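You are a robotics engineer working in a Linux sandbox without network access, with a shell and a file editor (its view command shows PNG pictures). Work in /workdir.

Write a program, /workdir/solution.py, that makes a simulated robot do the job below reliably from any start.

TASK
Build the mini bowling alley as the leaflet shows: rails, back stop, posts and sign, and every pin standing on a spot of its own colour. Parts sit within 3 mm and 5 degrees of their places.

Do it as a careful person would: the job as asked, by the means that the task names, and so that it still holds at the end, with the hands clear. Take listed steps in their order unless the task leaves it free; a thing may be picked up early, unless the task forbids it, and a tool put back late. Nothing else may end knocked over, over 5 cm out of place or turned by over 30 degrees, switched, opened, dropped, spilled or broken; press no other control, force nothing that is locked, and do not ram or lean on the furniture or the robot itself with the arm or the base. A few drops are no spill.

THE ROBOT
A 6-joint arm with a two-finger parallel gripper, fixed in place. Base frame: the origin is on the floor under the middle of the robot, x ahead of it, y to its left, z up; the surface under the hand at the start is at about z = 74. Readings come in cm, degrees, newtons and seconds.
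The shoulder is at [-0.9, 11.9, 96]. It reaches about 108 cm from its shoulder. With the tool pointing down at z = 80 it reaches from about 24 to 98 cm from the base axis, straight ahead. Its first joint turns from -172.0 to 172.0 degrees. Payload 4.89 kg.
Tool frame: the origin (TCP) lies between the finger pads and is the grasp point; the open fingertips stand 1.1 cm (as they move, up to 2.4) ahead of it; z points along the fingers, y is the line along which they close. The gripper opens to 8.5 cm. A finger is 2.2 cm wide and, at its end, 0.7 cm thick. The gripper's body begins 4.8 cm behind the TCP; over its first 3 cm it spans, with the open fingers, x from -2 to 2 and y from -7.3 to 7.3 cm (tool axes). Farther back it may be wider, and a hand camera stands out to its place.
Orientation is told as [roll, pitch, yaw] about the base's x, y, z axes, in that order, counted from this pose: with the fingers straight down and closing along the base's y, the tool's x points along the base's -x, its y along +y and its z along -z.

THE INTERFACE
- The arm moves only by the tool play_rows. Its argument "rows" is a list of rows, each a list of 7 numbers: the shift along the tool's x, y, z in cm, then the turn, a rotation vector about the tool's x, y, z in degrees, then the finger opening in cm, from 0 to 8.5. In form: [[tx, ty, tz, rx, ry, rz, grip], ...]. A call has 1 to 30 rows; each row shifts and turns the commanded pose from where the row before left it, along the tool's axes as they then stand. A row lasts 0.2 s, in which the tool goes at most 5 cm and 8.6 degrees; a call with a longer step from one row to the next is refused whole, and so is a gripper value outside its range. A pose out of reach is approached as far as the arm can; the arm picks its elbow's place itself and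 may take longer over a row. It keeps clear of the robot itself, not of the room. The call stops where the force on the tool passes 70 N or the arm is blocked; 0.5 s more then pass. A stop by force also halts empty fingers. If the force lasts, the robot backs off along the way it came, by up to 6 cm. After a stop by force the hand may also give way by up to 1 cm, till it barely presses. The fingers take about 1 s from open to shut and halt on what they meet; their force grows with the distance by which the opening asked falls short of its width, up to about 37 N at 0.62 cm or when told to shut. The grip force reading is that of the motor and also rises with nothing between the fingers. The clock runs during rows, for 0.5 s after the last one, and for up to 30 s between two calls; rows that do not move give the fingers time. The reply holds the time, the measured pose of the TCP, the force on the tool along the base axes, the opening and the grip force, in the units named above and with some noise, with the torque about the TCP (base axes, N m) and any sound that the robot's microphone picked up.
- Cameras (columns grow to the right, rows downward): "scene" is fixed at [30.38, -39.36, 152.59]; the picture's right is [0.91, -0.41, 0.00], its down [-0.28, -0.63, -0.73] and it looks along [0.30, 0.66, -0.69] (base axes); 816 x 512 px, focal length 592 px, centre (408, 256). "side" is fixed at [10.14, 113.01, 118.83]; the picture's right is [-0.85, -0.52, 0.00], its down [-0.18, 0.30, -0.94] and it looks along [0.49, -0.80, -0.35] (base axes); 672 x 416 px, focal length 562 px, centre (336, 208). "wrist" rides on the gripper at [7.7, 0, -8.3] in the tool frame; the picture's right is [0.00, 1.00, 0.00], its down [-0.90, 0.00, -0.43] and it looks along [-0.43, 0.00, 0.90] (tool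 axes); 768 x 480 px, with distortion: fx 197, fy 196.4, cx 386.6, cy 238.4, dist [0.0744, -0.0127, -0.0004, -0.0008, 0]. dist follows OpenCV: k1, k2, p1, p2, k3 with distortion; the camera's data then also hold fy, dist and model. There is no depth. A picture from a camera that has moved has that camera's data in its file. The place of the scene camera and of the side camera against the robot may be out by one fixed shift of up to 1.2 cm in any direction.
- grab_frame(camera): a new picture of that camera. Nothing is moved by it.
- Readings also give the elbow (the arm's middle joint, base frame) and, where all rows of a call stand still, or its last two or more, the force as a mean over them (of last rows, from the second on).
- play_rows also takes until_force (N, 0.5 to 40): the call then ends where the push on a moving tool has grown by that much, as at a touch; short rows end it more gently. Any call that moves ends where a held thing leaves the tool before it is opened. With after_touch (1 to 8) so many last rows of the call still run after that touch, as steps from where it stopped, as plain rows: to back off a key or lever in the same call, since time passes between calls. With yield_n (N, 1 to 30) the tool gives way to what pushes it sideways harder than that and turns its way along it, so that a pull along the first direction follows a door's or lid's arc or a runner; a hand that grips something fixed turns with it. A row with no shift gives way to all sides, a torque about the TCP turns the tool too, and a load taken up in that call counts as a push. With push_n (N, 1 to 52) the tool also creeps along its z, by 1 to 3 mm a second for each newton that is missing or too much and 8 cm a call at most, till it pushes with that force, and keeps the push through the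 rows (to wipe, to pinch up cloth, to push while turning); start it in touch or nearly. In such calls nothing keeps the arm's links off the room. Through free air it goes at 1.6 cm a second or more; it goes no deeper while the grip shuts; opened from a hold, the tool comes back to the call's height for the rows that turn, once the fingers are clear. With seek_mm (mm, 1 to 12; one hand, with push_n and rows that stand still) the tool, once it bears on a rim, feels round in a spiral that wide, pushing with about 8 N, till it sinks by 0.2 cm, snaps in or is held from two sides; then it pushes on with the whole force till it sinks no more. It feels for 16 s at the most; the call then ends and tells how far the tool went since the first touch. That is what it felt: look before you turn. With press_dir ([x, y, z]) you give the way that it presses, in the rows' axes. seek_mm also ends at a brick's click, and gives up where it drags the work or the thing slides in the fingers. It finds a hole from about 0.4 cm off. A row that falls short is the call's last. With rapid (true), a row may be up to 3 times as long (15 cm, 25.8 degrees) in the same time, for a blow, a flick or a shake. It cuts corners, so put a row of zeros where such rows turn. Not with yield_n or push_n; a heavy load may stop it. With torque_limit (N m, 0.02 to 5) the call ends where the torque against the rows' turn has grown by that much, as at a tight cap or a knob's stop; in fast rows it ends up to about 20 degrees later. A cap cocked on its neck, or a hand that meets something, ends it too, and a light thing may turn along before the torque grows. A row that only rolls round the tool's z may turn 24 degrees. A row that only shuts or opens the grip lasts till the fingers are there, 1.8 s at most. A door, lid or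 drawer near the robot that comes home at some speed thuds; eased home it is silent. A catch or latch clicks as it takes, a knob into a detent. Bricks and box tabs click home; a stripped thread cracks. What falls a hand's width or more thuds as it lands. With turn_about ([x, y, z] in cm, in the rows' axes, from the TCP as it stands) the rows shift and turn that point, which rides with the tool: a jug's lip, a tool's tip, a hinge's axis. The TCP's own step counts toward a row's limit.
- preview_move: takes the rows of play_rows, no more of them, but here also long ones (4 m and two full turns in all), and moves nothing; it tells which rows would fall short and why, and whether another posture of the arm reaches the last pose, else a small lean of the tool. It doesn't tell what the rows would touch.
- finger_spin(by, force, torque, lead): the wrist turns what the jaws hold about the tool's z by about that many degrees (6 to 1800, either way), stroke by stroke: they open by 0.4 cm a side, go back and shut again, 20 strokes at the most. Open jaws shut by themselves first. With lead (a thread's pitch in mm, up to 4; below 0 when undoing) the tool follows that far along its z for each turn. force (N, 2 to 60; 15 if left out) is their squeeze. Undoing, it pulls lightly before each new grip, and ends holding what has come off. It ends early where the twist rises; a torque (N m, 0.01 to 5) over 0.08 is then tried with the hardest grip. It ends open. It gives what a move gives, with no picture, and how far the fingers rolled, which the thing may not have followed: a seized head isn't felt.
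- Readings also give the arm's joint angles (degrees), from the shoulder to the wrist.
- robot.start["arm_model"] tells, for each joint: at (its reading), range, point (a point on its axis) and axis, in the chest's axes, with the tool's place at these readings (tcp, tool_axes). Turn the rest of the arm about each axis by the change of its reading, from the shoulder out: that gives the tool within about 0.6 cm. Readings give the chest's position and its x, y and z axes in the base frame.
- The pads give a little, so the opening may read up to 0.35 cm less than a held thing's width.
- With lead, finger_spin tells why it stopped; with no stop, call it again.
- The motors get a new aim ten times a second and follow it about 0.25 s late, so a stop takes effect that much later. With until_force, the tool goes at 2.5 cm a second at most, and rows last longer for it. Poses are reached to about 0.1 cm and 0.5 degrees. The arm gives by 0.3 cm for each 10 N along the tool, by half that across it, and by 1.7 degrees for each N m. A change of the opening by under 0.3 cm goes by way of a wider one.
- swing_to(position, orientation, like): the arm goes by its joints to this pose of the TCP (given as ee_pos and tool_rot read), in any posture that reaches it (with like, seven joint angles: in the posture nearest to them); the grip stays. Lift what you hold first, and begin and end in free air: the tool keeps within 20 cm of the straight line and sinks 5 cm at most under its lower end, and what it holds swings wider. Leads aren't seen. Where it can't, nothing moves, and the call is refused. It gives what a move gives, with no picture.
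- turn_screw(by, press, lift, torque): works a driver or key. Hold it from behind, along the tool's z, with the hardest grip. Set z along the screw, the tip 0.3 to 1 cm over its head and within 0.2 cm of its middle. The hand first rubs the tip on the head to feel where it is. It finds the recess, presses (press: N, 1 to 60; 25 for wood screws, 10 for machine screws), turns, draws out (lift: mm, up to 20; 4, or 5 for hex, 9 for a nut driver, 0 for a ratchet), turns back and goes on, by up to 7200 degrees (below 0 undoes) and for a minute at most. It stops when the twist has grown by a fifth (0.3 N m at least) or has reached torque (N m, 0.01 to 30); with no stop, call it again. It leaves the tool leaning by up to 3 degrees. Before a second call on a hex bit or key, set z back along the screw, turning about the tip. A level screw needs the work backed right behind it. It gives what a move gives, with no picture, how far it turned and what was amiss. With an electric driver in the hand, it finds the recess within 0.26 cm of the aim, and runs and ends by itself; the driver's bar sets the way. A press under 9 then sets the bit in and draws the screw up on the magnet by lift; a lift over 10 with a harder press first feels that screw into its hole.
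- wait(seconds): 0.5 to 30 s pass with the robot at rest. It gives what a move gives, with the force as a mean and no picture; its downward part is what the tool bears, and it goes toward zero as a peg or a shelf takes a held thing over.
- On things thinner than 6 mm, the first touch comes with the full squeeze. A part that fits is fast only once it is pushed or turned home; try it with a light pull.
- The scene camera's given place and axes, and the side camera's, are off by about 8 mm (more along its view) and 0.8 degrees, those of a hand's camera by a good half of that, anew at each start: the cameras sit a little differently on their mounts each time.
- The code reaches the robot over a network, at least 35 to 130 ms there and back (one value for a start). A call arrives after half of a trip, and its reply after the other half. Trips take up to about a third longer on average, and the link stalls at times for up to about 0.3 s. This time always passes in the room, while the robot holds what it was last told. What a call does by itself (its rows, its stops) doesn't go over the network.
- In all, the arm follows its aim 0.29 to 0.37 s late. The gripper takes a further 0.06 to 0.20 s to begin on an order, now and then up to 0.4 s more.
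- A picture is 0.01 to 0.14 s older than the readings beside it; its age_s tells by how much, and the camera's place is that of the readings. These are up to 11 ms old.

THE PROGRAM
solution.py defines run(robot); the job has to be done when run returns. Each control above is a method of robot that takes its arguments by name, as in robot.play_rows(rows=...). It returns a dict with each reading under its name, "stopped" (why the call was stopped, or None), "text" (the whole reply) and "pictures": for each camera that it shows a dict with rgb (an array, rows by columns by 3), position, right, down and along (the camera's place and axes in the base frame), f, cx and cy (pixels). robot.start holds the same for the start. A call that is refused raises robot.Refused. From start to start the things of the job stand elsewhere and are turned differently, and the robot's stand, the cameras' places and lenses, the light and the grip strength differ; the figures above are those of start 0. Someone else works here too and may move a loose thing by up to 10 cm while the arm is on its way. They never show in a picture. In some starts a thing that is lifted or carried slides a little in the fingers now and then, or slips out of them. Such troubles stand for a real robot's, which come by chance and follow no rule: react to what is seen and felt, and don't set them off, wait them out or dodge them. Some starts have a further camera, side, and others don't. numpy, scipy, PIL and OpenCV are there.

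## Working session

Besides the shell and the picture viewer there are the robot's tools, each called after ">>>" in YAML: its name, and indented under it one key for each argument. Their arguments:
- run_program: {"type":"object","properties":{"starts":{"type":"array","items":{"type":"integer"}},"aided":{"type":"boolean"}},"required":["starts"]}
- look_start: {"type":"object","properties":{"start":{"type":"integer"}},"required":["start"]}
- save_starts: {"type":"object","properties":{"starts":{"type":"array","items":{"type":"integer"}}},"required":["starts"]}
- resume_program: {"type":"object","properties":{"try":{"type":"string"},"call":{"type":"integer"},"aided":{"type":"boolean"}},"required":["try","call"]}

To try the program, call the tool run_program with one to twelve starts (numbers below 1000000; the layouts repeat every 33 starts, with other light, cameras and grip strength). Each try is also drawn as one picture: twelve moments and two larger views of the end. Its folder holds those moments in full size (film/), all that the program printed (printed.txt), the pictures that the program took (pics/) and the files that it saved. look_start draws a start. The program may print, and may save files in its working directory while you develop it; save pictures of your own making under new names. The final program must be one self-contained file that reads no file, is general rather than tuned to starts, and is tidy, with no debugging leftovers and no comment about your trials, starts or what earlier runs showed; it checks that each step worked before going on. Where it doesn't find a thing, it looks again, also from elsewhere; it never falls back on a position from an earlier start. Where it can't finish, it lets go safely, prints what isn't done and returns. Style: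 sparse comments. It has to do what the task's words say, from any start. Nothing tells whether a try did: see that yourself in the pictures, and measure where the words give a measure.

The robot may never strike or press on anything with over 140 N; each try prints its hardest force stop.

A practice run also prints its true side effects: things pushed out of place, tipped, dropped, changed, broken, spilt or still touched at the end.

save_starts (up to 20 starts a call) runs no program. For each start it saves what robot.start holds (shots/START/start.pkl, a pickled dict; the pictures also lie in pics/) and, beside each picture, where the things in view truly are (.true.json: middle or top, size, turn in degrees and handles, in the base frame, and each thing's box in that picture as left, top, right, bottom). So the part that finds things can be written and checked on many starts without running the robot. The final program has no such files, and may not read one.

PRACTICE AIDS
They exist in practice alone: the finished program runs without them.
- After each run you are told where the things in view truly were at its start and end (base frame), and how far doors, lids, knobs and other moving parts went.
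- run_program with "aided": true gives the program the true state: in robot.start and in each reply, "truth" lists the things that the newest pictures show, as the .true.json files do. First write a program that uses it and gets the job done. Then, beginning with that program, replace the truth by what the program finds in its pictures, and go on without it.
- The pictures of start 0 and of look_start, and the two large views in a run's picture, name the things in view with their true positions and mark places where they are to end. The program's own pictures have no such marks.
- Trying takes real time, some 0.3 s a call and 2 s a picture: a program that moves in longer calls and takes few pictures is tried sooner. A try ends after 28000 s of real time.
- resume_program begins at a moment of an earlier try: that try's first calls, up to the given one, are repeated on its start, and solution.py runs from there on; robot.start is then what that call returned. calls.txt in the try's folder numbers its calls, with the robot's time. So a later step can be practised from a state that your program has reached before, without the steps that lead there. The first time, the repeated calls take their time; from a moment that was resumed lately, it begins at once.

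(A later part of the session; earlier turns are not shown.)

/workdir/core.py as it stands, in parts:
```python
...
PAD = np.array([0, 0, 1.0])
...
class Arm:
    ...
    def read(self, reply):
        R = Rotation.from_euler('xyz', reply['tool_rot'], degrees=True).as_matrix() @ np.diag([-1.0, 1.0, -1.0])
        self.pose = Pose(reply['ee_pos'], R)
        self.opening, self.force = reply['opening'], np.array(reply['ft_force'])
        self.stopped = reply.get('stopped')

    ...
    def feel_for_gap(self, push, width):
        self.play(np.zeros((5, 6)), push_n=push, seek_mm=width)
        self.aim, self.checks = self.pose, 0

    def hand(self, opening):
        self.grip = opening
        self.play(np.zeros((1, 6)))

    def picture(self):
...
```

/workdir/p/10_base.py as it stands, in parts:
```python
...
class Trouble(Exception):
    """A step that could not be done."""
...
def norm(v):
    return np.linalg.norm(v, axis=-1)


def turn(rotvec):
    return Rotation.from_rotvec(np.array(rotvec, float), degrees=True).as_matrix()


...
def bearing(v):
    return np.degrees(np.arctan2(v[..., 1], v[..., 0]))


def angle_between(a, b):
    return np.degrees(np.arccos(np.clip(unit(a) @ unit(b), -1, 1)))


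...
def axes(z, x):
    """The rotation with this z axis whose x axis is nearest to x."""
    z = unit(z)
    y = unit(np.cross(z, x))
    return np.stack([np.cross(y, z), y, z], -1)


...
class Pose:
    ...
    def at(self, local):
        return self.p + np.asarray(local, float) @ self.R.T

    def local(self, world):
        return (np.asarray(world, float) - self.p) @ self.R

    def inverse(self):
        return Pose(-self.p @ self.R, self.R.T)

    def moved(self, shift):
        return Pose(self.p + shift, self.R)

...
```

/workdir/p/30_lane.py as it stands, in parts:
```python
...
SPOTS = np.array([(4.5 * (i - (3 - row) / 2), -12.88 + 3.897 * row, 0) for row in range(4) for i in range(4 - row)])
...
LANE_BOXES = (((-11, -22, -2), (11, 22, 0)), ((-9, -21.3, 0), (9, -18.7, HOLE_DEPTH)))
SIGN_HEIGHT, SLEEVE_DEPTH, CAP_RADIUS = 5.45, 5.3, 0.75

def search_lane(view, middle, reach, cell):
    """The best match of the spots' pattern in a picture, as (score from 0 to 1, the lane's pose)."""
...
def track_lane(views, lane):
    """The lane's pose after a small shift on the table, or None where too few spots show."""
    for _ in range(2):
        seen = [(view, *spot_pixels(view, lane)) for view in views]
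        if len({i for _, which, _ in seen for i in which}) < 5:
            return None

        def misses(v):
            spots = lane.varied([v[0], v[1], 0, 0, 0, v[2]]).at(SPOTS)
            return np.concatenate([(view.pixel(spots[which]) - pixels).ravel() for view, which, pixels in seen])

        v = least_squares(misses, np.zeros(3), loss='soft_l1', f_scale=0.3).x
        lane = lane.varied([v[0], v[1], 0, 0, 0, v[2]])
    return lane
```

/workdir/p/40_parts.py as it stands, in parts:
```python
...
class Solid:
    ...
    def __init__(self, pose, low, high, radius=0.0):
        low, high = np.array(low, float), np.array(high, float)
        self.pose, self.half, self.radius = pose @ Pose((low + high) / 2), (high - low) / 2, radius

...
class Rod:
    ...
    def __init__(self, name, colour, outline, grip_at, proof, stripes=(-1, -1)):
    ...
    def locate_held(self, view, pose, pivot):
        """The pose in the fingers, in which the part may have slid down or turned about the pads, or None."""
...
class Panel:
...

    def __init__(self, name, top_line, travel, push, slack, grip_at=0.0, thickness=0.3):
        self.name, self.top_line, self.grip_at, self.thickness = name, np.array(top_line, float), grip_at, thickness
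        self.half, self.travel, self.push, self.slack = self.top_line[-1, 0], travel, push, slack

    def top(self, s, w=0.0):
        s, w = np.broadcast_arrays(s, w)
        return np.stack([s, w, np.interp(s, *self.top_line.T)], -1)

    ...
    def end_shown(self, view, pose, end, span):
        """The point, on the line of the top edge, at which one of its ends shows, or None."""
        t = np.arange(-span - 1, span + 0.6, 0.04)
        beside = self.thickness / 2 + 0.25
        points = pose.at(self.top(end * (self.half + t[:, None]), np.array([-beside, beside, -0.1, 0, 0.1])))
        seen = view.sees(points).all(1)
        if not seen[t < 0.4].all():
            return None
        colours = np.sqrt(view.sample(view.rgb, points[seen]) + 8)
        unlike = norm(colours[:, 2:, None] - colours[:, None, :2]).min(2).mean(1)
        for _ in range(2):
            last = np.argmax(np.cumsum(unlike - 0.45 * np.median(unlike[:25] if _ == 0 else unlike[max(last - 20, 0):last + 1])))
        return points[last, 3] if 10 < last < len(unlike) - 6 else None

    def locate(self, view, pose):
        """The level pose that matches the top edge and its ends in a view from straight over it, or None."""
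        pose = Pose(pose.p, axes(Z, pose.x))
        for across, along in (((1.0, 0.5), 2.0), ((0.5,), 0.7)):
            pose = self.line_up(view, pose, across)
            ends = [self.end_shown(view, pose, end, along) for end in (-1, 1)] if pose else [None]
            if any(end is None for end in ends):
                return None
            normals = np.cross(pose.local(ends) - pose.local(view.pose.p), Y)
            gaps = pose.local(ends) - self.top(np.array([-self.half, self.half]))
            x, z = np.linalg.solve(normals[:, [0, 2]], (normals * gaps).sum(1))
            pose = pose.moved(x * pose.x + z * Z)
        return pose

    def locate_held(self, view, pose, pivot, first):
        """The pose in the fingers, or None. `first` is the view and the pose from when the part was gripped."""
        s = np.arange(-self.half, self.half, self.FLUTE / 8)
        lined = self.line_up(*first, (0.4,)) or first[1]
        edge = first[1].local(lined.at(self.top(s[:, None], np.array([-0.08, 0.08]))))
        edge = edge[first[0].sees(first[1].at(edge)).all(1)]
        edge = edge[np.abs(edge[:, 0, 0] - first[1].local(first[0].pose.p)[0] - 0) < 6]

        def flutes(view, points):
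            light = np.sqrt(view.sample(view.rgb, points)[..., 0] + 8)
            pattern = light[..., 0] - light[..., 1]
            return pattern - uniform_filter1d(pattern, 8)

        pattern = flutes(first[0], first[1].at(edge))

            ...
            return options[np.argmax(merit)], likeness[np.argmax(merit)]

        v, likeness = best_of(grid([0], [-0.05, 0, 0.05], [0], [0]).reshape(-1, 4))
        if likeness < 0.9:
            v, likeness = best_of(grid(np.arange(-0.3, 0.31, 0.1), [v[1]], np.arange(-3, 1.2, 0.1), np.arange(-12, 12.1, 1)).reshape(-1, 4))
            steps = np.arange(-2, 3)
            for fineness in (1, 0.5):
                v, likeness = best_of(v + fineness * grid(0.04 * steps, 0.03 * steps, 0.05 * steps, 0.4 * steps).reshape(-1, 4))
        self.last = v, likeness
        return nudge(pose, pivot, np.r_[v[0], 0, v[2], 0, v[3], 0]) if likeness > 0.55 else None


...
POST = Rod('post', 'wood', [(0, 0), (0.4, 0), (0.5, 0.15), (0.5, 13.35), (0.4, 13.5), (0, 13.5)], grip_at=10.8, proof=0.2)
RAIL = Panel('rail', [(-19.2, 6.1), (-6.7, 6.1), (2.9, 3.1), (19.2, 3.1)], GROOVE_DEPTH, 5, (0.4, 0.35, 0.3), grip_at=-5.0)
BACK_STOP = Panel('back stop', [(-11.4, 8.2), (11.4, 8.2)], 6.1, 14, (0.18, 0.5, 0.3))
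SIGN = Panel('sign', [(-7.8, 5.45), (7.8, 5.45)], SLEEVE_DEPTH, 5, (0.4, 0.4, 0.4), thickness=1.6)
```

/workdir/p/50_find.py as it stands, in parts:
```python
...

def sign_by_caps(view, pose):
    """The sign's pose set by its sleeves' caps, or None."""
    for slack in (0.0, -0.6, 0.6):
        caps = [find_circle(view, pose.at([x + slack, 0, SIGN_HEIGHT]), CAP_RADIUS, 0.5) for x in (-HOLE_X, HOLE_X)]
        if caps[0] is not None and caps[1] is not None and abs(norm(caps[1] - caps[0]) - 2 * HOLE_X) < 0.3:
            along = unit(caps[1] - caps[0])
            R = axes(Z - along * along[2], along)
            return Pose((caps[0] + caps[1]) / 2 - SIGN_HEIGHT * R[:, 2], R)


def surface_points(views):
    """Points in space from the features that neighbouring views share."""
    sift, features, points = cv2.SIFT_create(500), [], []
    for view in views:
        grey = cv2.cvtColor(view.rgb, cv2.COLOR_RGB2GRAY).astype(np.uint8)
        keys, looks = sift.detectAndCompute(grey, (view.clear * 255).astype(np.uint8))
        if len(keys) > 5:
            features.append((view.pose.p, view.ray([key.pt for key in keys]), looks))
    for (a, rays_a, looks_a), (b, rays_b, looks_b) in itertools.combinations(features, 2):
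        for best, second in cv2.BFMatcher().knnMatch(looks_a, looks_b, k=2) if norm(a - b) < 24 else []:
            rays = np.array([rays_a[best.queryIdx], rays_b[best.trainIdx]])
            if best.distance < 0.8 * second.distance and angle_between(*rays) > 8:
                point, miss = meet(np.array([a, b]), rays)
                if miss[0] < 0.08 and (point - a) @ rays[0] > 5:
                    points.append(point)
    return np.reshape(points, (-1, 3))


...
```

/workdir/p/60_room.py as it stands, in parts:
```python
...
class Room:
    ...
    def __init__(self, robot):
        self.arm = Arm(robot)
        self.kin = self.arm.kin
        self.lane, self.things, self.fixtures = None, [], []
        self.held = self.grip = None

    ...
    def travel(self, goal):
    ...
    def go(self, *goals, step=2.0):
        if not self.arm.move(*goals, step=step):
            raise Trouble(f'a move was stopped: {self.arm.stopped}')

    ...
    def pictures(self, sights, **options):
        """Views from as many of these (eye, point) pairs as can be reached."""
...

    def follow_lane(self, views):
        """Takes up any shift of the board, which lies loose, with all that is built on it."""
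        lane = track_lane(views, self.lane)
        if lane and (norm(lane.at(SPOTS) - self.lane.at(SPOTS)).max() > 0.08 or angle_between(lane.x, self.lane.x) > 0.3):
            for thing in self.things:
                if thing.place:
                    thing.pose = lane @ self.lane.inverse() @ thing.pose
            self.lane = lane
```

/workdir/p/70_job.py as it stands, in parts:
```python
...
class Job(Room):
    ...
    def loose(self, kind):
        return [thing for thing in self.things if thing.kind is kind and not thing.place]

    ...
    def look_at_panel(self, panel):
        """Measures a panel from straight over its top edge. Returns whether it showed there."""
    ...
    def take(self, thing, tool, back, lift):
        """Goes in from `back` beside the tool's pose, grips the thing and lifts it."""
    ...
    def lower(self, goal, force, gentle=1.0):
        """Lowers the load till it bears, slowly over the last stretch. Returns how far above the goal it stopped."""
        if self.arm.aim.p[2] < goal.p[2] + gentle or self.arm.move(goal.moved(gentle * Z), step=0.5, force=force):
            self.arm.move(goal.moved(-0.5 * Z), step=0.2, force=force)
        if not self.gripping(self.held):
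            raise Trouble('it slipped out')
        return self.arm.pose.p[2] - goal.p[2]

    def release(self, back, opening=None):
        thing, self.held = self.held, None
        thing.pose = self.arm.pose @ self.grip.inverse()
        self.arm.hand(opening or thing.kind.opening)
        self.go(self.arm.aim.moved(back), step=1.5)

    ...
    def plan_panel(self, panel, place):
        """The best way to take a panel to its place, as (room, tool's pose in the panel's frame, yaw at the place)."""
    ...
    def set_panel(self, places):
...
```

```bash
cd /workdir && cat p/70_job.py
```

```text
# ---------------------------------------------------------------- the job

class Place:
    def __init__(self, name, kind, at, yaw=0):
        self.name, self.kind, self.pose = name, kind, Pose(at, turn(yaw * Z))


SIDES = ((-1, 'left'), (1, 'right'))
RAIL_PLACES = [Place(f'{name} rail', RAIL, (side * GROOVE_X, GROOVE_MIDDLE, -GROOVE_DEPTH), 90) for side, name in SIDES]
BACK_PLACE = Place('back stop', BACK_STOP, (0, SLOT_Y, 0))
POST_PLACES = [Place(f'{name} post', POST, (side * HOLE_X, HOLE_Y, 0)) for side, name in SIDES]
SIGN_PLACE = Place('sign', SIGN, (0, HOLE_Y, POST.length - SLEEVE_DEPTH))
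PIN_PLACES = [Place(f'{colour} pin on spot {i + 1}', PINS[colour], SPOTS[i]) for i, colour in enumerate(SPOT_COLOURS)]
STAGES = [RAIL_PLACES, [BACK_PLACE], POST_PLACES, [SIGN_PLACE], PIN_PLACES[:7], PIN_PLACES[7:]]
PARKING = np.array([(0, 11, 0), (-4.5, 16, 0), (4.5, 16, 0), (-4.5, 7, 0), (4.5, 7, 0)])
TABLE_PATCH = (84, 132)


class Job(Room):
    def build(self):
        self.find_lane()
        for stage in STAGES:
            self.work_on(stage)
        for _ in range(3):
            self.inspect()
            if not self.empty(PIN_PLACES):
                break
            self.work_on(PIN_PLACES)

    def empty(self, places):
        return [place for place in places if not any(thing.place is place for thing in self.things)]

    def loose(self, kind):
        return [thing for thing in self.things if thing.kind is kind and not thing.place]

    def work_on(self, stage):
        kind = stage[0].kind
        if self.empty({BACK_STOP: RAIL_PLACES, SIGN: POST_PLACES}.get(kind, [])):
            return
        step = self.set_post if kind is POST else self.set_pin if isinstance(kind, Rod) else self.set_panel
        setbacks = 0
        for _ in range(6 * len(stage)):
            if not self.empty(stage) or setbacks > 3 + len(stage) // 2:
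                break
            try:
                step(self.empty(stage))
            except Trouble as trouble:
                print(f'{kind.name if len(stage) < 3 else "pin"}: {trouble}')
                setbacks += 1
                self.let_go()
                self.look_again(kind, setbacks)

    # ---- looking

    def find_lane(self):
        """Finds the lane, fits the camera's place on the hand to it, and surveys the table."""
        middle = np.r_[self.kin.base[:2] + [25, 0], TABLE + LANE_RISE]
        views = [View(picture) for picture in self.arm.robot.start['pictures'].values()]
        score, lane = max((search_lane(view, middle, 90, 0.6) for view in views), key=lambda found: found[0])
        for direction in (0, 35, 70, -35, -70):
            if score > 0.42:
                break
            point = np.r_[self.kin.base[:2], middle[2]] + 58 * heading(direction)
            for view in self.pictures([(point + 38 * Z, point)]):
                score, lane = search_lane(view, point, 60, 0.5)
        if score <= 0.42:
            raise Trouble('the lane is not in sight')
        views, lanes = [], []
        for facing, back, height, lean in ((0, 0, 24, 0), (-85, 7, 21, 22), (-85, -5, 21, -18), (0, 7, 21, 22),
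                                           (85, -5, 21, -18), (85, 7, 21, 22)):
            hub = lane.at(SPOTS.mean(0))
            ahead = heading(bearing(self.outward(hub)) + facing)
            R = turn(lean * np.cross(ahead, Z)) @ axes(-Z, -ahead)
            tool = Pose(hub + height * Z - back * ahead - R @ self.arm.mount.p, R)
            if self.kin.spare(tool.p, R) > 0:
                self.travel(tool)
                view = self.arm.picture()
                score, found = search_lane(view, hub, 16, 0.25)
                if score > 0.42:
                    lane = found
                    views.append(view)
                    lanes.append(lane)
        self.calibrate(views, lanes)
        self.go(self.arm.aim.moved((TABLE + 22 - self.arm.aim.p[2]) * Z))
        survey = self.sweep(0)
        self.calibrate(views + survey, [self.lane] * len(views + survey))
        leaflet = find_leaflet(survey)
        if leaflet:
            self.fence_off(*leaflet)
        self.take_stock(survey)

    def calibrate(self, views, lanes):
        fitted = views and calibrate(views, lanes, self.arm.mount)
        if not fitted:
            raise Trouble('the spots could not be measured')
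        self.arm.mount, self.lane = fitted

    def sweep(self, variant):
        """Pictures of all the table round the lane; each variant takes them from other places."""
        columns = np.array([-8, 4, 16]) - 7 * (variant % 3)
        rows = np.arange(-48, 53, 14) + 7 * (variant % 2)
        rows = rows if self.lane.local(self.arm.aim.p)[1] < 0 else rows[::-1]
        points = self.lane.at([(x, y, 0) for i, y in enumerate(rows) for x in columns[::1 if i % 2 else -1]])
        facings = bearing(self.lane.y) + np.array([0, 180])
        return self.pictures([(point + 28 * Z, point) for point in points], facings=facings, leans=(0,)) \
            if variant == 0 else self.pictures([(point + 30 * Z, point) for point in points])

    def take_stock(self, views):
        """Finds anew all that is not yet in its place."""
        self.things = update_pins(views, self.lane, self.lane, TABLE_PATCH,
                                  [thing for thing in self.things if thing.place or thing.kind in PINS.values()])
        if self.empty(RAIL_PLACES + [BACK_PLACE]):
            speckle = Volume(views, View.speckle, self.lane, TABLE_PATCH)
            self.things += find_panels(speckle, RAIL, len(self.empty(RAIL_PLACES)), self.things)
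            self.things += find_panels(speckle, BACK_STOP, len(self.empty([BACK_PLACE])), self.things)
        if self.empty(POST_PLACES):
            self.things += find_posts(views, self.lane, self.lane, TABLE_PATCH, len(self.empty(POST_PLACES)), self.things)
        if self.empty([SIGN_PLACE]):
            self.things += find_sign(views, self.lane, TABLE_PATCH)

    def look_again(self, kind, setbacks):
        if kind in PINS.values():
            self.look_at_pins(np.r_[self.arm.aim.p[:2], TABLE + 4])
            if sum(thing.kind in PINS.values() for thing in self.things) == len(SPOTS):
                return
        views = self.sweep(setbacks)
        self.follow_lane(views)
        self.take_stock(views)

    def look_at_pins(self, point):
        views = self.look_round(point)
        if views:
            self.follow_lane(views)
            self.things = update_pins(views, self.lane, Pose(point), (50, 50), self.things)
            self.judge_pins()

    def judge_pins(self):
        for pin in self.things:
            if pin.kind in PINS.values():
                foot = self.lane.local(pin.pose.p)
                homes = [place for place in PIN_PLACES if place.kind is pin.kind and norm((foot - place.pose.p)[:2]) < 0.2]
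                pin.place = homes[0] if homes and angle_between(pin.pose.z, Z) < 4 else None

    def look_at_panel(self, panel):
        """Measures a panel from straight over its top edge. Returns whether it showed there."""
        kind = panel.kind
        for height in (14, 17, 20):
            middle = panel.pose.at(kind.top(0.0))
            facings = bearing(panel.pose.y) + np.array([0, 180])
            for view in self.pictures([(middle + height * Z, middle)], facings=facings, leans=(0,), pulls=(0,)):
                self.follow_lane([view])
                pose = kind.locate(view, panel.pose)
                if pose:
                    aside, panel.pose = abs(pose.local(view.pose.p)[1]), pose
                    if aside < 0.8:
                        return True
        return False

    def look_at_load(self):
        """Measures how the held thing sits in the fingers."""
        view = self.arm.picture()
        self.follow_lane([view])
        pose = self.held.kind.locate_held(view, self.arm.pose @ self.grip.inverse(), self.grip.at(PAD))
        if pose:
            self.grip = pose.inverse() @ self.arm.pose
        return pose

    def inspect(self):
        self.look_at_pins(self.lane.at(SPOTS.mean(0) + 3 * Y + 4 * Z))

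    # ---- taking and letting go

    def take(self, thing, tool, back, lift):
        """Goes in from `back` beside the tool's pose, grips the thing and lifts it."""
        self.travel(tool.moved(back))
        opening = self.arm.grip
        reached = self.arm.move(tool, step=0.5, force=6)
        if reached:
            met = thing.pose.inverse() @ self.arm.pose
            self.arm.hand(0)
        if not reached or not self.gripping(thing):
            self.arm.hand(opening)
            self.go(tool.moved(back))
            raise Trouble('it was not between the fingers' if reached else 'the hand met something on its way in')
        meant = thing.pose.inverse() @ tool
        self.held, self.origin, thing.place = thing, self.arm.aim, None
        self.grip = Pose(met.p * [1, 0, 1], meant.R @ turn(rotvec_of(meant.R.T @ met.R) * Y))
        self.go(self.arm.aim.moved(lift * Z), step=1.2)

    def gripping(self, thing):
        low, high = thing.kind.gauge
        return low < self.arm.opening < high

    def lower(self, goal, force, gentle=1.0):
        """Lowers the load till it bears, slowly over the last stretch. Returns how far above the goal it stopped."""
        if self.arm.aim.p[2] < goal.p[2] + gentle or self.arm.move(goal.moved(gentle * Z), step=0.5, force=force):
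            self.arm.move(goal.moved(-0.5 * Z), step=0.2, force=force)
        if not self.gripping(self.held):
            raise Trouble('it slipped out')
        return self.arm.pose.p[2] - goal.p[2]

    def release(self, back, opening=None):
        thing, self.held = self.held, None
        thing.pose = self.arm.pose @ self.grip.inverse()
        self.arm.hand(opening or thing.kind.opening)
        self.go(self.arm.aim.moved(back), step=1.5)

    def let_go(self):
        """Puts back what the hand still holds, and draws the hand clear."""
        self.arm.play(np.zeros((2, 6)))
        if self.held and self.gripping(self.held):
            try:
                self.go(self.arm.aim.moved(4 * Z))
                self.travel(self.origin.moved(6 * Z))
                self.lower(self.origin, 6)
            except Trouble:
                self.arm.move(self.arm.aim.moved(-20 * Z), force=5)
            self.release(-4 * self.arm.aim.z)
        elif self.held:
            self.things.remove(self.held)
            self.held = None
        self.arm.move(self.arm.aim.moved(max(TABLE + 14 - self.arm.aim.p[2], 0) * Z), force=10)

    def best_setting(self, poses, grip, rise, opening):
        """Of these poses for a thing, the one that leaves the hand most room, as (room, pose)."""
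        held, self.held = self.held, None
        others, self.things = self.things, [thing for thing in self.things if thing is not held]
        tools = [pose @ grip for pose in poses]
        rooms = np.minimum(self.rate(tools, rise * Z, opening), self.rate(tools, [-5 * tool.z for tool in tools], opening))
        self.held, self.things = held, others
        turning = [self.kin.between(self.arm.aim, tool, 1)[2] for tool in tools]
        best = np.argmax(np.minimum(rooms, 1.2) - np.array(turning) / 1000)
        return rooms[best], poses[best]

    # ---- rails, back stop and sign

    def plan_panel(self, panel, place):
        """The best way to take a panel to its place, as (room, tool's pose in the panel's frame, yaw at the place)."""
        kind, options = panel.kind, []
        for side, yaw in itertools.product((-1, 1), (0,) if kind is RAIL else (0, 180)):
            grip = Pose(kind.top(kind.grip_at) - 0.1 * Z, axes(-Z, side * X))
            tool, goal = panel.pose @ grip, self.lane @ place.pose @ Pose(R=turn(yaw * Z)) @ grip
            room = min(self.rate([tool], 6 * Z, kind.opening, TABLE, panel)[0], self.rate([goal], 6 * Z, kind.opening, target=panel)[0])
            options.append((min(room, 0.8) - self.kin.between(tool, goal, 1)[2] / 2000 - 0.1 * side, grip, yaw))
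        return max(options, key=lambda option: option[0])

    def set_panel(self, places):
        place, kind = places[0], places[0].kind
        panel = max(self.loose(kind), key=lambda panel: self.plan_panel(panel, place)[0], default=None)
        if not panel or not self.look_at_panel(panel):
            raise Trouble('not found')
        room, grip, yaw = self.plan_panel(panel, place)
        if room < -0.6:
            raise Trouble('no room for the hand')
        target = place.pose @ Pose(R=turn(yaw * Z))
        self.arm.grip = kind.opening
        self.take(panel, panel.pose @ grip, 4 * Z, lift=6)
        self.travel((self.lane @ target @ self.grip).moved((kind.travel + 2) * Z))
        self.seat(target)
        self.release(5 * Z)
        for _ in range(3):
            if not self.look_at_panel(panel):
                raise Trouble('it does not show in its place')
            if self.sits_right(panel, self.lane @ target):
                panel.place = place
                return
            self.take(panel, panel.pose @ grip, 4 * Z, lift=0.3)
            self.seat(target, rise=0.3)
            self.release(5 * Z)
        raise Trouble('it does not stay in its place')

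    def sits_right(self, panel, goal):
        ends = panel.kind.top(np.array([-1, 1]) * panel.kind.half)
        off = goal.local(panel.pose.at(ends)) - ends
        return (np.abs(off.mean(0)) < panel.kind.slack).all() and abs(off[1, 2] - off[0, 2]) < 0.7

    def seat(self, target, rise=None):
        """Lets the held panel down into its place, and leaves it standing true there."""
        kind = self.held.kind
        self.look_at_load()
        for shift in (0, 0, 0.25, -0.25, 0.5, -0.5):
            goal = self.lane @ target @ Pose(shift * X) @ self.grip
            self.go(goal.moved((rise or kind.travel + 0.8) * Z))
            short = self.lower(goal, kind.push, gentle=kind.travel + 0.4)
            if short > 0.2 and kind is not BACK_STOP:
                self.arm.feel_for_gap(10, 4)
                self.lower(self.arm.aim.moved(-kind.travel * Z), kind.push)
            pose = self.look_at_load()
            if pose and (self.lane @ target).local(pose.p)[2] < 0.3:
                goal = self.lane @ target @ self.grip
                along = goal.x * (goal.local(self.arm.pose.p)[0] if kind is not BACK_STOP else 0)
                self.go(goal.moved(along + (self.arm.pose.p[2] - goal.p[2]) * Z))
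                return
            rise = None
            self.go(self.arm.aim.moved(((goal.p - self.arm.aim.p)[2] + kind.travel + 0.8) * Z))
        raise Trouble('it does not go in')

    # ---- posts and pins

    def rod_picks(self, rod):
        """The best way to take a rod at each tilt of the hand from its axis, as {tilt: (room, tool, back, opening)}."""
        kind, picks = rod.kind, {}
        if rod.upright:
            frames, tilts = [rod.pose @ Pose(R=turn(yaw * Z)) for yaw in range(0, 360, 15)], (0, 15, -15, 30, -30, 45, -45)
        else:
            frames, tilts = [Pose(rod.pose.p, axes(rod.pose.z, Z))], (45, 55, 65, 90, 115, 130)
            frames += [Pose(rod.pose.p, axes(rod.pose.z, -Z))]
            tilts += tuple(-tilt for tilt in tilts)
        for tilt in tilts:
            tools = [frame @ kind.grip(tilt) for frame in frames]
            tools = [tool for tool in tools if tool.z[2] < -0.5]
            lowest = np.array([tool.at([[-1.1, 0, 2.4], [1.1, 0, 2.4]])[:, 2].min() for tool in tools])
            tools = [tool.moved(max(rod.floor + 0.3 - low, 0) * Z) for tool, low in zip(tools, lowest)]
            backs = [tool.z * max(TABLE + 12 - tool.p[2], 5) / tool.z[2] for tool in tools]
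            turning = np.array([self.kin.between(self.arm.aim, tool, 1)[2] for tool in tools])
            for opening in (kind.opening, kind.opening - 1.2):
                rooms = self.rate(tools, backs, opening, rod.floor - 1, rod) - 0.3 * (kind.opening - opening)
                best = np.argmax(np.minimum(rooms, 1.2) - turning / 1000)
                if rooms[best] > picks.get(tilt, [-0.6])[0]:
                    picks[tilt] = rooms[best], tools[best], backs[best], opening
                if rooms[best] > 0.7:
                    break
            if tilt == 0 and picks.get(0, [0])[0] > 0.9:
                break
        return picks

    def plan_rod(self, rod, picks, poses, least):
        """The best way to bring a rod to one of these poses with that much room, as (merit, rod, pick, pose), or None."""
        others = [thing for thing in self.things if thing is not rod]
        poses = [pose for pose in poses if not any(Thing(rod.kind, pose).touches(other) for other in others)]
        plans = []
        for tilt, pick in picks.items():
            grip = rod.kind.grip(tilt)
            fitting = [pose for pose in poses if (pose @ grip).z[2] < -0.4]
            if pick[0] >= least and fitting:
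                self.held = rod
                room, pose = self.best_setting(fitting, grip, 4, rod.kind.opening)
                self.held = None
                if room >= max(least, 0.2):
                    plans.append((min(pick[0], 1.2) + min(room, 1.2) - abs(tilt) / 60, rod, pick, pose))
        return max(plans, key=lambda plan: plan[0], default=None)

    def standing(self, at):
        return [self.lane @ Pose(at, turn(yaw * Z)) for yaw in range(0, 360, 15)]

    def lying(self, kind):
        poses = []
        for at, yaw, up in itertools.product(PARKING[:3], (90, 135, 45), (1, -1)):
            poses.append(self.lane @ Pose(at - kind.length / 2 * heading(yaw) + kind.radius * Z, axes(heading(yaw), up * Z)))
        return poses

    def choose_move(self, places):
        """Plans a rod's move to its place, else to where it can be taken better, else that of one in its way."""
        wanted = [rod for kind in dict.fromkeys(place.kind for place in places) for rod in self.loose(kind)]
        if not wanted:
            raise Trouble('not found')
        picks = {}

        def best(rods, poses, least):
            picks.update({rod: self.rod_picks(rod) for rod in rods if rod not in picks})
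            plans = [self.plan_rod(rod, picks[rod], poses(rod), least) for rod in rods]
            return max(filter(None, plans), key=lambda plan: plan[0], default=None)

        def park(rods, least):
            rods = [rod for rod in rods if rod.moves < 3]
            for at in PARKING:
                plan = best(rods, lambda rod: self.standing(at), least)
                if plan:
                    return plan
            return best([rod for rod in rods if not rod.upright], lambda rod: self.lying(rod.kind), least)

        blockers = [thing for thing in self.things if isinstance(thing.kind, Rod) and thing not in wanted
                    and (thing.kind is not POST or not thing.place) and any(norm(thing.middle - rod.middle) < 11 for rod in wanted)]
        for least in (0.4, 0.0, -0.5):
            for kind in dict.fromkeys(place.kind for place in places):
                for place in places:
                    plan = place.kind is kind and best(self.loose(kind), lambda rod: self.standing(place.pose.p), least)
                    if plan:
                        return plan[1:], place
                plan = park(self.loose(kind), least)
                if plan:
                    return plan[1:], None
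            plan = park([thing for thing in blockers if not thing.place or least < 0.4], least)
            if plan:
                return plan[1:], None
        raise Trouble('no room for the hand')

    def take_rod(self, rod, pick, lift):
        """Checks from close by that the rod and its neighbours are as expected, and takes it."""
        _, tool, back, self.arm.grip = pick
        self.travel(tool.moved(back))
        view = self.arm.picture()
        pose, support = fit_at_rest([view], rod)
        near = [thing for thing in self.things if thing.kind in PINS.values() and norm(thing.middle - rod.middle) < 16]
        if support < rod.kind.proof or norm(pose.p - rod.pose.p) > 0.9 or any(has_gone([view], thing) for thing in near):
            if not rod.rechecked or has_gone([view], rod):
                rod.rechecked = True
                raise Trouble('things are not as last seen')
            pose = rod.pose
        tool = tool.moved(pose.at(rod.kind.grip_at * Z) - rod.pose.at(rod.kind.grip_at * Z))
        side = np.cross(tool.y, pose.z)
        rod.pose = Pose(pose.p, axes(pose.z, side))
        rod.moves += 1
        self.take(rod, Pose(tool.p, turn(swing(tool.y, rod.pose.y)) @ tool.R), back, lift)

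    def put_rod(self, pose):
        """Stands or lays the held rod on the lane."""
        rod, target = self.held, self.lane.inverse() @ pose
        self.travel((pose @ self.grip).moved(4 * Z))
        for _ in range(4):
            self.look_at_load()
            goal = self.lane @ target @ self.grip
            self.go(goal.moved(1.5 * Z))
            short = self.lower(goal, 4)
            astray = norm(((self.arm.pose @ self.grip.inverse()).p - (self.lane @ target).p)[:2])
            if self.arm.stopped and short < 0.5 and astray < 0.15:
                break
            self.go(goal.moved(3 * Z))
        else:
            self.lower(goal.moved(-2 * Z), 4, gentle=3)
        self.release(-5 * self.arm.aim.z)
        rod.pose, rod.rechecked = self.lane @ target, False

    def set_pin(self, places):
        (pin, pick, pose), place = self.choose_move(places)
        self.take_rod(pin, pick, lift=5)
        self.put_rod(pose)
        view = self.arm.picture()
        pose, support = fit_at_rest([view], pin, leeway=0.01)
        if support > pin.kind.proof:
            pin.pose = pose
            self.judge_pins()
        if pin.place is not place or support <= pin.kind.proof:
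            self.look_at_pins(pin.middle)

    def set_post(self, places):
        (post, pick, pose), place = self.choose_move(places)
        self.take_rod(post, pick, lift=6)
        if not place:
            return self.put_rod(pose)
        rear = min((self.lane @ Pose(place.pose.p, turn(yaw * Z)) for yaw in (90, -90)),
                   key=lambda pose: (pose @ self.grip).x @ -self.lane.y)
        if self.best_setting([rear], self.grip, HOLE_DEPTH + 5, POST.opening)[0] > 0.5:
            pose = rear
        target = self.lane.inverse() @ pose
        self.travel((pose @ self.grip).moved((HOLE_DEPTH + 5) * Z))
        for tries in HOLE_SEARCH:
            self.look_at_load()
            for shift in tries:
                goal = self.lane @ target @ Pose((*shift, 0)) @ self.grip
                self.go(goal.moved((HOLE_DEPTH + 0.7) * Z))
                if self.arm.move(goal.moved((HOLE_DEPTH - 1.0) * Z), step=0.2, force=4):
                    self.lower(goal, 8)
                    if (self.arm.pose @ self.grip.inverse()).p[2] < self.lane.p[2] + 1.2:
                        self.release(7 * Z)
                        post.pose, post.place = self.lane @ place.pose, place
                        return
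            self.go(goal.moved((HOLE_DEPTH + 5) * Z))
        raise Trouble('it does not go into its hole')


HOLE_SEARCH = [[(0, 0), (0, 0), (0.15, 0), (-0.15, 0)],
               [(0, 0), (0.15, 0.1), (-0.15, -0.1), (0.3, 0), (-0.3, 0), (-0.15, 0.1), (0.15, -0.1)],
               [(x, y) for x in (0, 0.2, -0.2, 0.4, -0.4, 0.6, -0.6) for y in (0, 0.17, -0.17)]]


def run(robot):
    job = Job(robot)
    try:
        job.build()
    except (Trouble, robot.Refused) as trouble:
        print(f'Stopped: {trouble}')
    job.let_go()
    undone = [place.name for stage in STAGES for place in job.empty(stage)]
    print('Not done: ' + ', '.join(undone) if undone else 'The bowling alley is built.')
```

```bash
cd /workdir && cat dev/log.py dev/trace.py off.py common.py t13.py t14.py; ls runs; ls v | head -50
```

```text
import pickle as _pickle, time as _time
np.set_printoptions(suppress=True, precision=2, linewidth=220)
LOG = []
_picture = Arm.picture
def _logged_picture(self):
    grab = self.robot.grab_frame
    box = {}
    class Proxy:
        def grab_frame(s, camera):
            box['rep'] = grab(camera=camera); return box['rep']
    robot, self.robot = self.robot, Proxy()
    try: view = _picture(self)
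    finally: self.robot = robot
    pic = dict(box['rep']['pictures']['wrist']); pic['rgb'] = cv2.imencode('.png', pic['rgb'])[1]
    LOG.append(dict(pic=pic, tool=(self.pose.p, self.pose.R), opening=self.opening, mount=(self.mount.p, self.mount.R), truth=box['rep'].get('truth'), tag=TAG[0]))
    view.index = len(LOG) - 1
    return view
TAG = ['']
Arm.picture = _logged_picture
def dump(**extra): _pickle.dump(dict(views=LOG, **extra), open('log.pkl', 'wb'))
import functools as _ft, traceback as _tb
T0 = _time.time(); CALLS = [0]; NOW = [0]; TRUTH = [None]; JOB = []
def say(*a): print('[%d c%d p%d]' % (_time.time() - T0, CALLS[0], len(LOG)), *a)
class _Count:
    def __init__(s, r): s.r = r; s.start = r.start; s.Refused = r.Refused
    def __getattr__(s, n):
        f = getattr(s.r, n)
        def g(**k):
            CALLS[0] += 1; rep = f(**k); TRUTH[0] = rep.get('truth') or TRUTH[0]; return rep
        return g
def true_of(kind, pose):
    if not TRUTH[0]: return ''
    mid = pose.at(kind.length / 2 * Z) if isinstance(kind, Rod) else pose.at(kind.top_line[:, 1].max() / 2 * Z)
    key = {'post': 'post', 'rail': 'rail', 'back stop': 'back', 'sign': 'sign'}.get(kind.name, kind.name.split()[0])
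    c = [t for t in TRUTH[0] if key in t['name']]
    if not c: return 'not in truth'
    t = min(c, key=lambda t: norm(mid - t['centre']))
    yaw = '' if isinstance(kind, Rod) else ' dyaw %.1f' % ((bearing(pose.x) - t['yaw'] + 90) % 180 - 90)
    return 'err(lane) %s tilt %.1f/%s%s' % ((mid - t['centre']) @ JOB[0].lane.R, angle_between(pose.z, Z), t['tilt'], yaw)
def _wrap(cls, name, after=None, before=None):
    f = getattr(cls, name)
    @_ft.wraps(f)
    def g(self, *a, **k):
        old = TAG[0]; TAG[0] = name
        pre = before(self, *a, **k) if before else None
        try: r = f(self, *a, **k)
        finally: TAG[0] = old
        if after: after(self, r, pre, *a, **k)
        return r
    setattr(cls, name, g)
def _loc(j, p): return j.lane.local(p)
def _gr(j): return j.grip
def _note(**k): LOG[-1].update(k)
def _P(p): return (p.p, p.R)
def _load(j, r, g0):
    d = g0 @ j.grip.inverse()
    _note(kind=j.held.kind.name, pose=_P(j.arm.pose @ g0.inverse()), pivot=g0.at(PAD))
    say('load', j.held.kind.name, 'None' if r is None else ('d', d.p, rotvec_of(d.R), 'at', _loc(j, r.p), true_of(j.held.kind, r)), 'open %.2f' % j.arm.opening)
_wrap(Job, 'look_at_load', _load, _gr)
_wrap(Job, 'look_at_panel', lambda j, r, pre, t: (_note(kind=t.kind.name, pose=_P(t.pose)), say('panel', t.kind.name, r, _loc(j, t.pose.p), rotvec_of(j.lane.R.T @ t.pose.R), true_of(t.kind, t.pose))))
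_wrap(Job, 'take', None, lambda j, t, tool, back, lift: (_note(kind=t.kind.name, pose=_P(t.pose)), say('take', t.kind.name, _loc(j, t.pose.p), 'tilt %.0f' % angle_between(tool.z, -t.pose.z), 'open', j.arm.grip, true_of(t.kind, t.pose))))
_wrap(Job, 'lower', lambda j, r, pre, *a, **k: say('lower short %.2f' % r, 'F', j.arm.force @ j.lane.R, (j.arm.stopped or '')[:12]))
_wrap(Arm, 'feel_for_gap', lambda a, r, p0, *x: say('seek', (a.pose.p - p0.p) @ JOB[0].lane.R, a.stopped), lambda a, *x: a.pose)
_wrap(Job, 'take_stock', lambda j, r, pre, v: say('stock', ' '.join(t.kind.name[:2] + ('' if t.upright else 'L') + ('*' if t.place else '') for t in j.things)))
_wrap(Job, 'look_at_pins', lambda j, r, pre, v: say('pins', ' '.join('%s%s%s(%.2f,%.2f)' % (t.kind.name[0], '' if t.upright else 'L', '*' if t.place else '', *(_loc(j, t.pose.p) - (t.place.pose.p if t.place else 0))[:2]) for t in j.things if t.kind in PINS.values())))
_wrap(Room, 'follow_lane', lambda j, r, l0, v: l0 is not j.lane and say('lane moved', l0.local(j.lane.p), '%.2f' % (bearing(j.lane.x) - bearing(l0.x))), lambda j, v: j.lane)
_wrap(Job, 'sweep'); _wrap(Job, 'take_rod'); _wrap(Job, 'set_pin'); _wrap(Job, 'find_lane', lambda j, r, pre: say('lane', j.lane.p, '%.2f' % bearing(j.lane.x)))
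_wrap(Job, 'let_go', None, lambda j: say('let_go'))
_init = Job.__init__
def _ji(self, robot): _init(self, robot); JOB.append(self)
Job.__init__ = _ji
_run = run
def run(robot):
    try: _run(_Count(robot))
    except Exception: print(_tb.format_exc())
    finally:
        j = JOB[0]
        if j.lane: dump(lane=_P(j.lane), mount=_P(j.arm.mount))
        say('end')
from core import *
from common import *
import time,glob
np.set_printoptions(suppress=True,precision=2,linewidth=220)
def mkview(e,mount):
    pic=dict(e['pic']); pic['rgb']=cv2.imdecode(pic['rgb'],1)
    class R:
        def grab_frame(s,camera): return {'pictures':{'wrist':pic}}
    a=Arm.__new__(Arm); a.robot=R(); a.pose=Pose(*e['tool']); a.opening=e['opening']; a.mount=mount
    v=a.picture(); v.tag=e['tag']; v.truth=e['truth']; v.opening=e['opening']; return v
def load(run,tags=None,idx=None):
    d=pickle.load(open(f'/workdir/runs/{run}/log.pkl','rb')); m=Pose(*d['mount'])
    V=[]
    for i,e in enumerate(d['views']):
        if (tags is None or any(e['tag'].startswith(t) for t in tags)) and (idx is None or i in idx): V.append(mkview(e,m)); V[-1].index=i
    return V,Pose(*d['lane']),m
def bgr(v): return np.ascontiguousarray(v.rgb[...,::-1].astype(np.uint8))
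S13=[2,4,8,9,13,20,25,28]
_D={}
def raw(run):
    if run not in _D: _D[run]=pickle.load(open(f'/workdir/runs/{run}/log.pkl','rb'))
    return _D[run]
def get(run,i):
    d=raw(run); e=d['views'][i]; v=mkview(e,Pose(*d['mount'])); v.index=i; v.e=e
    v.guess=Pose(*e['pose']) if 'pose' in e else None
    return v
def tagged(run,tag,kind=''):
    return [i for i,e in enumerate(raw(run)['views']) if e['tag']==tag and kind in e.get('kind','')]
def mosaic(ims,cols=2,name='v/a.png'):
    ims=list(ims)+[np.zeros_like(ims[0])]*(-len(ims)%cols)
    cv2.imwrite('/workdir/'+name,np.vstack([np.hstack(ims[i:i+cols]) for i in range(0,len(ims),cols)]))
def dots(im,v,pts,col=(0,0,255),K=1,o=(0,0)):
    for a in v.pixel(np.reshape(pts,(-1,3))): cv2.circle(im,(int(round((a[0]-o[0]+.5)*K-.5)),int(round((a[1]-o[1]+.5)*K-.5))),1,col,-1)
    return im
def crop(v,x,y,w,h,K): return cv2.resize(bgr(v)[y:y+h,x:x+w],None,fx=K,fy=K,interpolation=cv2.INTER_CUBIC)
import numpy as np, pickle, json, cv2
def truth(s):
    things={}
    for c in ('scene','wrist','side'):
        for t in json.load(open(f'/workdir/shots/{s}/pics/000_{c}.true.json'))['things']:
            things[(t['name'],tuple(t['centre']))]=t
    return list(things.values())
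def true_lane(s):
    T=truth(s); b=[t for t in T if t['name']=='back stop'][0]; r=[t for t in T if t['name']=='side rail']
    a=np.radians(b['yaw']); 
    rc=np.mean([t['centre'] for t in r],0)[:2]
    for a in (a,a+np.pi):
        X=np.array([np.cos(a),np.sin(a)]);Y=np.array([-X[1],X[0]])
        if (rc-b['centre'][:2])@Y>0: break
    o=np.array(b['centre'][:2])-7.6*X+26.5*Y
    return np.r_[o,76.3],a
from off import *
def terr(v,kind,pose,key):
    mid=pose.at(kind.top_line[:,1].max()/2*Z); t=min([t for t in v.truth if key in t['name']],key=lambda t:norm(mid-t['centre']))
    return (mid-t['centre'])@pose.R, t['tilt'], t['centre']
for run in ('014_start8','014_start0'):
    for i in tagged(run,'look_at_panel'):
        v=get(run,i)
        if v.guess is None: continue
        e,tilt,c=terr(v,RAIL,v.guess,'rail'); g=Pose(np.array(c)-3.05*Z+[0.3,0.5,0.3],axes(Z,v.guess.x))
        p=RAIL.locate(v,g); print(run,i,'tilt',tilt,None if p is None else terr(v,RAIL,p,'rail')[0])
    I=tagged(run,'look_at_load','rail')
    for i in I:
        if i+1 in I:
            a,b=get(run,i),get(run,i+1); grip=a.guess.inverse()@a.tool; pose=b.tool@grip.inverse(); t=time.time()
            p=RAIL.locate_held(b,pose,grip.at(PAD),(a,a.guess))
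            print('  held',i,RAIL.last,terr(a,RAIL,a.guess,'rail')[:2],None if p is None else (terr(b,RAIL,p,'rail')[:2],round(angle_between(p.z,Z),1)),'%.1fs'%(time.time()-t))
from off import *
for run in ('014_start8','014_start0'):
    I=tagged(run,'look_at_load')
    I=[i for i in I if i-1 not in I and 'rail' not in raw(run)['views'][i]['kind']]
    for i in I[:26]:
        v=get(run,i); name=v.e['kind']; kind=POST if 'post' in name else PINS[name.split()[0]]
        g=v.guess; pivot=v.e['pivot']; tau=np.degrees(np.arctan2(-g.z@v.tool.x,-g.z@v.tool.z))
        c=g.at(kind.length/2*Z); t=min([t for t in v.truth if name.split()[0] in t['name']] or [None],key=lambda t:t and norm(c-t['centre']))
        pts,n,off,cl=kind.edges(v,g,0.45)
        p,sup=kind.fit([v],g,(0.1,0.08,0.1,0.5,0.5),pivot,spans=(0.45,0.45))
        p2,sup2=kind.fit([v],g,(0.05,0.08,1.0,0.5,0.5),pivot,spans=(0.45,0.45))
        print(i,name[:6],'tau %.0f'%tau,'true',t and ((t['centre']-c)@g.R,t['tilt']),'n',len(cl),cl.sum(),'off %.2f'%np.median(off[cl] if cl.any() else 9),'sup %.2f %.2f'%(sup,sup2),g.local(p.p),g.local(p2.p))
002_start1
004_start0
005_start0
006_start0
007_start0
008_start0
009_start0
010_start0
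011_start0
012_start0
013_start13
013_start2
013_start20
013_start25
013_start28
013_start4
013_start8
013_start9
014_start0
014_start8
a.png
b.png
job_v1.py
sc0.png
sc12.png
sc18.png
sc24.png
sc30.png
sc6.png
sca.png
scb.png
```

View /workdir/start0/pics/000_scene.png

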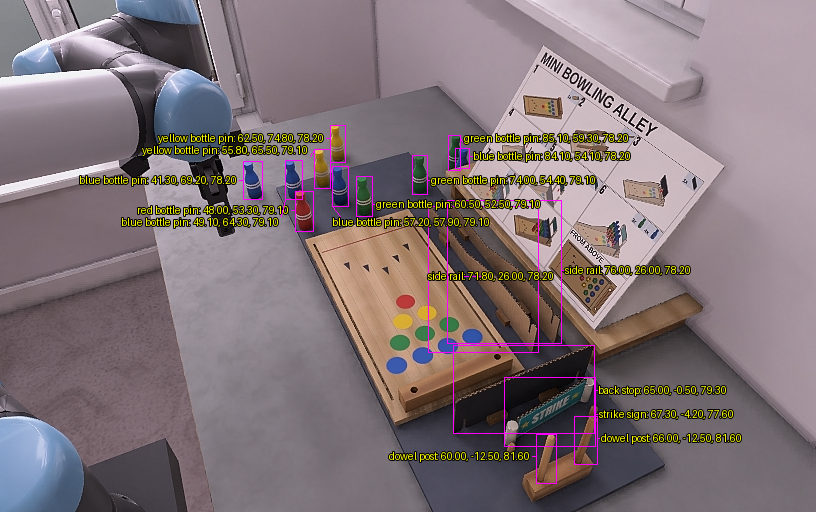

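```bash
cd /workdir && python - <<'EOF'
import re
def sub(path, old, new, cnt=1):
    s=open(path).read(); assert s.count(old)>=1, (path, old[:60]); open(path,'w').write(s.replace(old,new,cnt))
def between(path, a, b, new):
    s=open(path).read(); i=s.index(a); j=s.index(b,i); open(path,'w').write(s[:i]+new+s[j:])
open('ed.py','w').write('''def sub(path, old, new, cnt=1):
    path='/workdir/'+path; s=open(path).read(); assert s.count(old)>=1, (path, old[:60]); open(path,'w').write(s.replace(old,new,cnt))
def between(path, a, b, new):
    path='/workdir/'+path; s=open(path).read(); i=s.index(a); j=s.index(b,i) if b else len(s); open(path,'w').write(s[:i]+new+s[j:])
''')
P='p/40_parts.py'
sub(P,'''    def __init__(self, name, top_line, travel, push, slack, grip_at=0.0, thickness=0.3):
        self.name, self.top_line, self.grip_at, self.thickness = name, np.array(top_line, float), grip_at, thickness
        self.half, self.travel, self.push, self.slack = self.top_line[-1, 0], travel, push, slack
''','''    def __init__(self, name, top_line, travel, push, slack, grip_at=0.0, thickness=0.3, rounding=(0, 0)):
        self.name, self.top_line, self.grip_at, self.thickness = name, np.array(top_line, float), grip_at, thickness
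        self.half, self.travel, self.push, self.slack = self.top_line[-1, 0], travel, push, slack
        self.ends = np.array([-1, 1]) * (self.half - np.array(rounding))
''')
sub(P,"self.top(end * (self.half + t[:, None]), np.array","self.top(end + np.sign(end) * t[:, None], np.array")
sub(P,'''        for _ in range(2):
            last = np.argmax(np.cumsum(unlike - 0.45 * np.median(unlike[:25] if _ == 0 else unlike[max(last - 20, 0):last + 1])))
''','''        last = np.argmax(np.cumsum(unlike - 0.45 * np.median(unlike[:25])))
        last = np.argmax(np.cumsum(unlike - 0.45 * np.median(unlike[max(last - 20, 0):last + 1])))
''')
sub(P,"for end in (-1, 1)] if pose else [None]","for end in self.ends] if pose else [None]")
sub(P,"self.top(np.array([-self.half, self.half]))\n            x, z","self.top(self.ends)\n            x, z")
sub(P,"[0] - 0) < 6]","[0]) < 6]")
sub(P,"        self.last = v, likeness\n","")
sub(P,"(0.4, 0.35, 0.3), grip_at=-5.0)","(0.3, 0.35, 0.3),\n             grip_at=-5.0, rounding=(0, 0.5))")
sub(P,"(11.4, 8.2)], 6.1, 14,","(11.4, 8.2)], 5.3, 14,")
between('p/50_find.py','def sign_by_caps','def surface_points','')
sub('p/30_lane.py','SIGN_HEIGHT, SLEEVE_DEPTH, CAP_RADIUS = 5.45, 5.3, 0.75','SLEEVE_DEPTH = 5.3')
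sub('p/30_lane.py','for i in which}) < 5:','for i in which}) < 4:')
between('p/60_room.py','    def follow_lane',None,'''    def follow_lane(self, views):
        """Takes up any shift of the board, which lies loose, with all that is built on it."""
        lane, hub = track_lane(views, self.lane), self.lane.at(SPOTS.mean(0))
        for view in sorted(views, key=lambda view: norm(view.pose.p - hub))[:2]:
            if not lane:
                score, guess = search_lane(view, hub, 22, 0.3)
                lane = score > 0.3 and track_lane(views, guess)
        if lane and (norm(lane.at(SPOTS) - self.lane.at(SPOTS)).max() > 0.08 or angle_between(lane.x, self.lane.x) > 0.3):
            for thing in self.things:
                if thing.place:
                    thing.pose = lane @ self.lane.inverse() @ thing.pose
            self.lane = lane
        return bool(lane)
''') if False else None
from ed import between as B, sub as S
B('p/60_room.py','    def follow_lane',None,'''    def follow_lane(self, views):
        """Takes up any shift of the board, which lies loose, with all that is built on it."""
        lane, hub = track_lane(views, self.lane), self.lane.at(SPOTS.mean(0))
        for view in sorted(views, key=lambda view: norm(view.pose.p - hub))[:2]:
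            if not lane:
                score, guess = search_lane(view, hub, 22, 0.3)
                lane = score > 0.3 and track_lane(views, guess)
        if lane and (norm(lane.at(SPOTS) - self.lane.at(SPOTS)).max() > 0.08 or angle_between(lane.x, self.lane.x) > 0.3):
            for thing in self.things:
                if thing.place:
                    thing.pose = lane @ self.lane.inverse() @ thing.pose
            self.lane = lane
        return bool(lane)
''')
J='p/70_job.py'
B(J,'    def look_at_panel','    def inspect','''    def look_at_panel(self, panel):
        """Measures a panel from straight over its top edge. Returns whether it showed there."""
        kind = panel.kind
        for height in (15, 18, 21, 16):
            middle = panel.pose.at(kind.top(kind.grip_at / 2))
            facings = bearing(panel.pose.y) + np.array([0, 180])
            for view in self.pictures([(middle + height * Z, middle)], facings=facings, leans=(0,), pulls=(0,)):
                self.follow_lane([view])
                pose = kind.locate(view, panel.pose)
                if pose:
                    aside, panel.pose = abs(pose.local(view.pose.p)[1]), pose
                    if aside < 0.8:
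                        return True
        return False

    def look_at_load(self):
        """Measures how the held thing sits in the fingers, and returns its pose."""
        view = self.arm.picture()
        self.follow_lane([view])
        pose = self.held.kind.locate_held(view, self.load, self.grip.at(PAD), self.first_sight)
        if pose:
            self.grip = pose.inverse() @ self.arm.pose
        return self.load

    @property
    def load(self):
        return self.arm.pose @ self.grip.inverse()

''')
S(J,'''        self.go(self.arm.aim.moved(lift * Z), step=1.2)
''','''        self.first_sight = self.arm.picture(), self.load
        if lift:
            self.go(self.arm.aim.moved(lift * Z), step=1.2)
''')
S(J,"thing.pose = self.arm.pose @ self.grip.inverse()\n        self.arm.hand(opening or","thing.pose = self.load\n        self.arm.hand(opening or")
B(J,'    def set_panel','    # ---- posts and pins','''    def set_panel(self, places):
        """One move toward filling these places: checks a panel that was just set, sets it true, or fetches one."""
        kind = places[0].kind
        pairs = [(panel, place) for place in places for panel in self.loose(kind)]
        near = [pair for pair in pairs if norm(self.offset(*pair).mean(0)) < 2.5]
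        if not pairs:
            raise Trouble('not found')
        panel, place = near[0] if near else max(pairs[:len(self.loose(kind))], key=lambda pair: self.plan_panel(*pair)[0])
        if not self.look_at_panel(panel):
            raise Trouble('it does not show where it was')
        off = self.offset(panel, place)
        if (np.abs(off.mean(0)) < kind.slack).all() and (np.abs(off[:, 1:]) < 0.55).all():
            panel.place = place
            return
        engaged = np.abs(off[:, :2]).max() < 1.0 and off[:, 2].max() < kind.travel - 0.35
        room, grip, yaw = self.plan_panel(panel, place)
        if room < -0.6:
            raise Trouble('no room for the hand')
        target = place.pose @ Pose(R=turn(yaw * Z))
        self.arm.grip = kind.opening
        if engaged:
            goal = self.lane @ target
            panel.pose = goal @ Pose(goal.local(panel.pose.p) * [1, 0, 1])
        self.take(panel, panel.pose @ grip, 4 * Z, lift=0 if engaged else 6)
        if not engaged:
            self.travel((self.lane @ target @ self.grip).moved((kind.travel + 3) * Z))
        self.seat(target, engaged)
        self.release(5 * Z)

    def offset(self, panel, place):
        """How far the ends of a panel's top edge lie from where they belong, in the place's axes."""
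        ends = panel.kind.top(panel.kind.ends)
        found = (self.lane @ place.pose).local(panel.pose.at(ends))
        return (found if panel.kind is RAIL else found[np.argsort(found[:, 0])]) - ends

    def seat(self, target, engaged):
        """Lets the held panel down into its place, and leaves it standing true there."""
        kind = self.held.kind
        load = self.load if engaged else self.look_at_load()
        for shift in (0, 0, 0.25, -0.25, 0.5, -0.5):
            height = (self.lane @ target).local(load.p)[2] if engaged else kind.travel + 0.7
            goal = self.lane @ target @ Pose(shift * X * (not engaged)) @ self.grip
            self.go(goal.moved(height * Z))
            short = self.lower(goal, kind.push * (1 + 0.7 * engaged), gentle=kind.travel + 0.4)
            if short > 0.4 and kind is not BACK_STOP:
                self.arm.feel_for_gap(10, 4)
            load = self.look_at_load()
            height = (self.lane @ target).local(load.p)[2]
            if height < 0.3:
                along = (self.lane @ target).local(load.p)[0] * (kind is RAIL)
                self.go(self.lane @ target @ Pose([along, 0, height]) @ self.grip)
                return
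            engaged = kind is BACK_STOP and height < 2.0
            if not engaged:
                self.go(self.arm.aim.moved((kind.travel + 0.7 - height) * Z))
        raise Trouble('it does not go in')

''')
S(J,"self.arm.pose @ self.grip.inverse()).p - (self.lane @ target).p","self.load).p - (self.lane @ target).p")
S(J,"((self.load).p -","(self.load.p -")
S(J,"(self.arm.pose @ self.grip.inverse()).p[2] <","self.load.p[2] <")
S('p/60_room.py',"self.held = self.grip = None","self.held = self.grip = self.origin = self.first_sight = None")
EOF
grep -n "load" p/70_job.py | head -40
```

```text
161:    def look_at_load(self):
165:        pose = self.held.kind.locate_held(view, self.load, self.grip.at(PAD), self.first_sight)
168:        return self.load
171:    def load(self):
194:        self.first_sight = self.arm.picture(), self.load
203:        """Lowers the load till it bears, slowly over the last stretch. Returns how far above the goal it stopped."""
212:        thing.pose = self.load
293:        load = self.load if engaged else self.look_at_load()
295:            height = (self.lane @ target).local(load.p)[2] if engaged else kind.travel + 0.7
301:            load = self.look_at_load()
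302:            height = (self.lane @ target).local(load.p)[2]
304:                along = (self.lane @ target).local(load.p)[0] * (kind is RAIL)
425:            self.look_at_load()
429:            astray = norm((self.load.p - (self.lane @ target).p)[:2])
462:            self.look_at_load()
468:                    if self.load.p[2] < self.lane.p[2] + 1.2:
```

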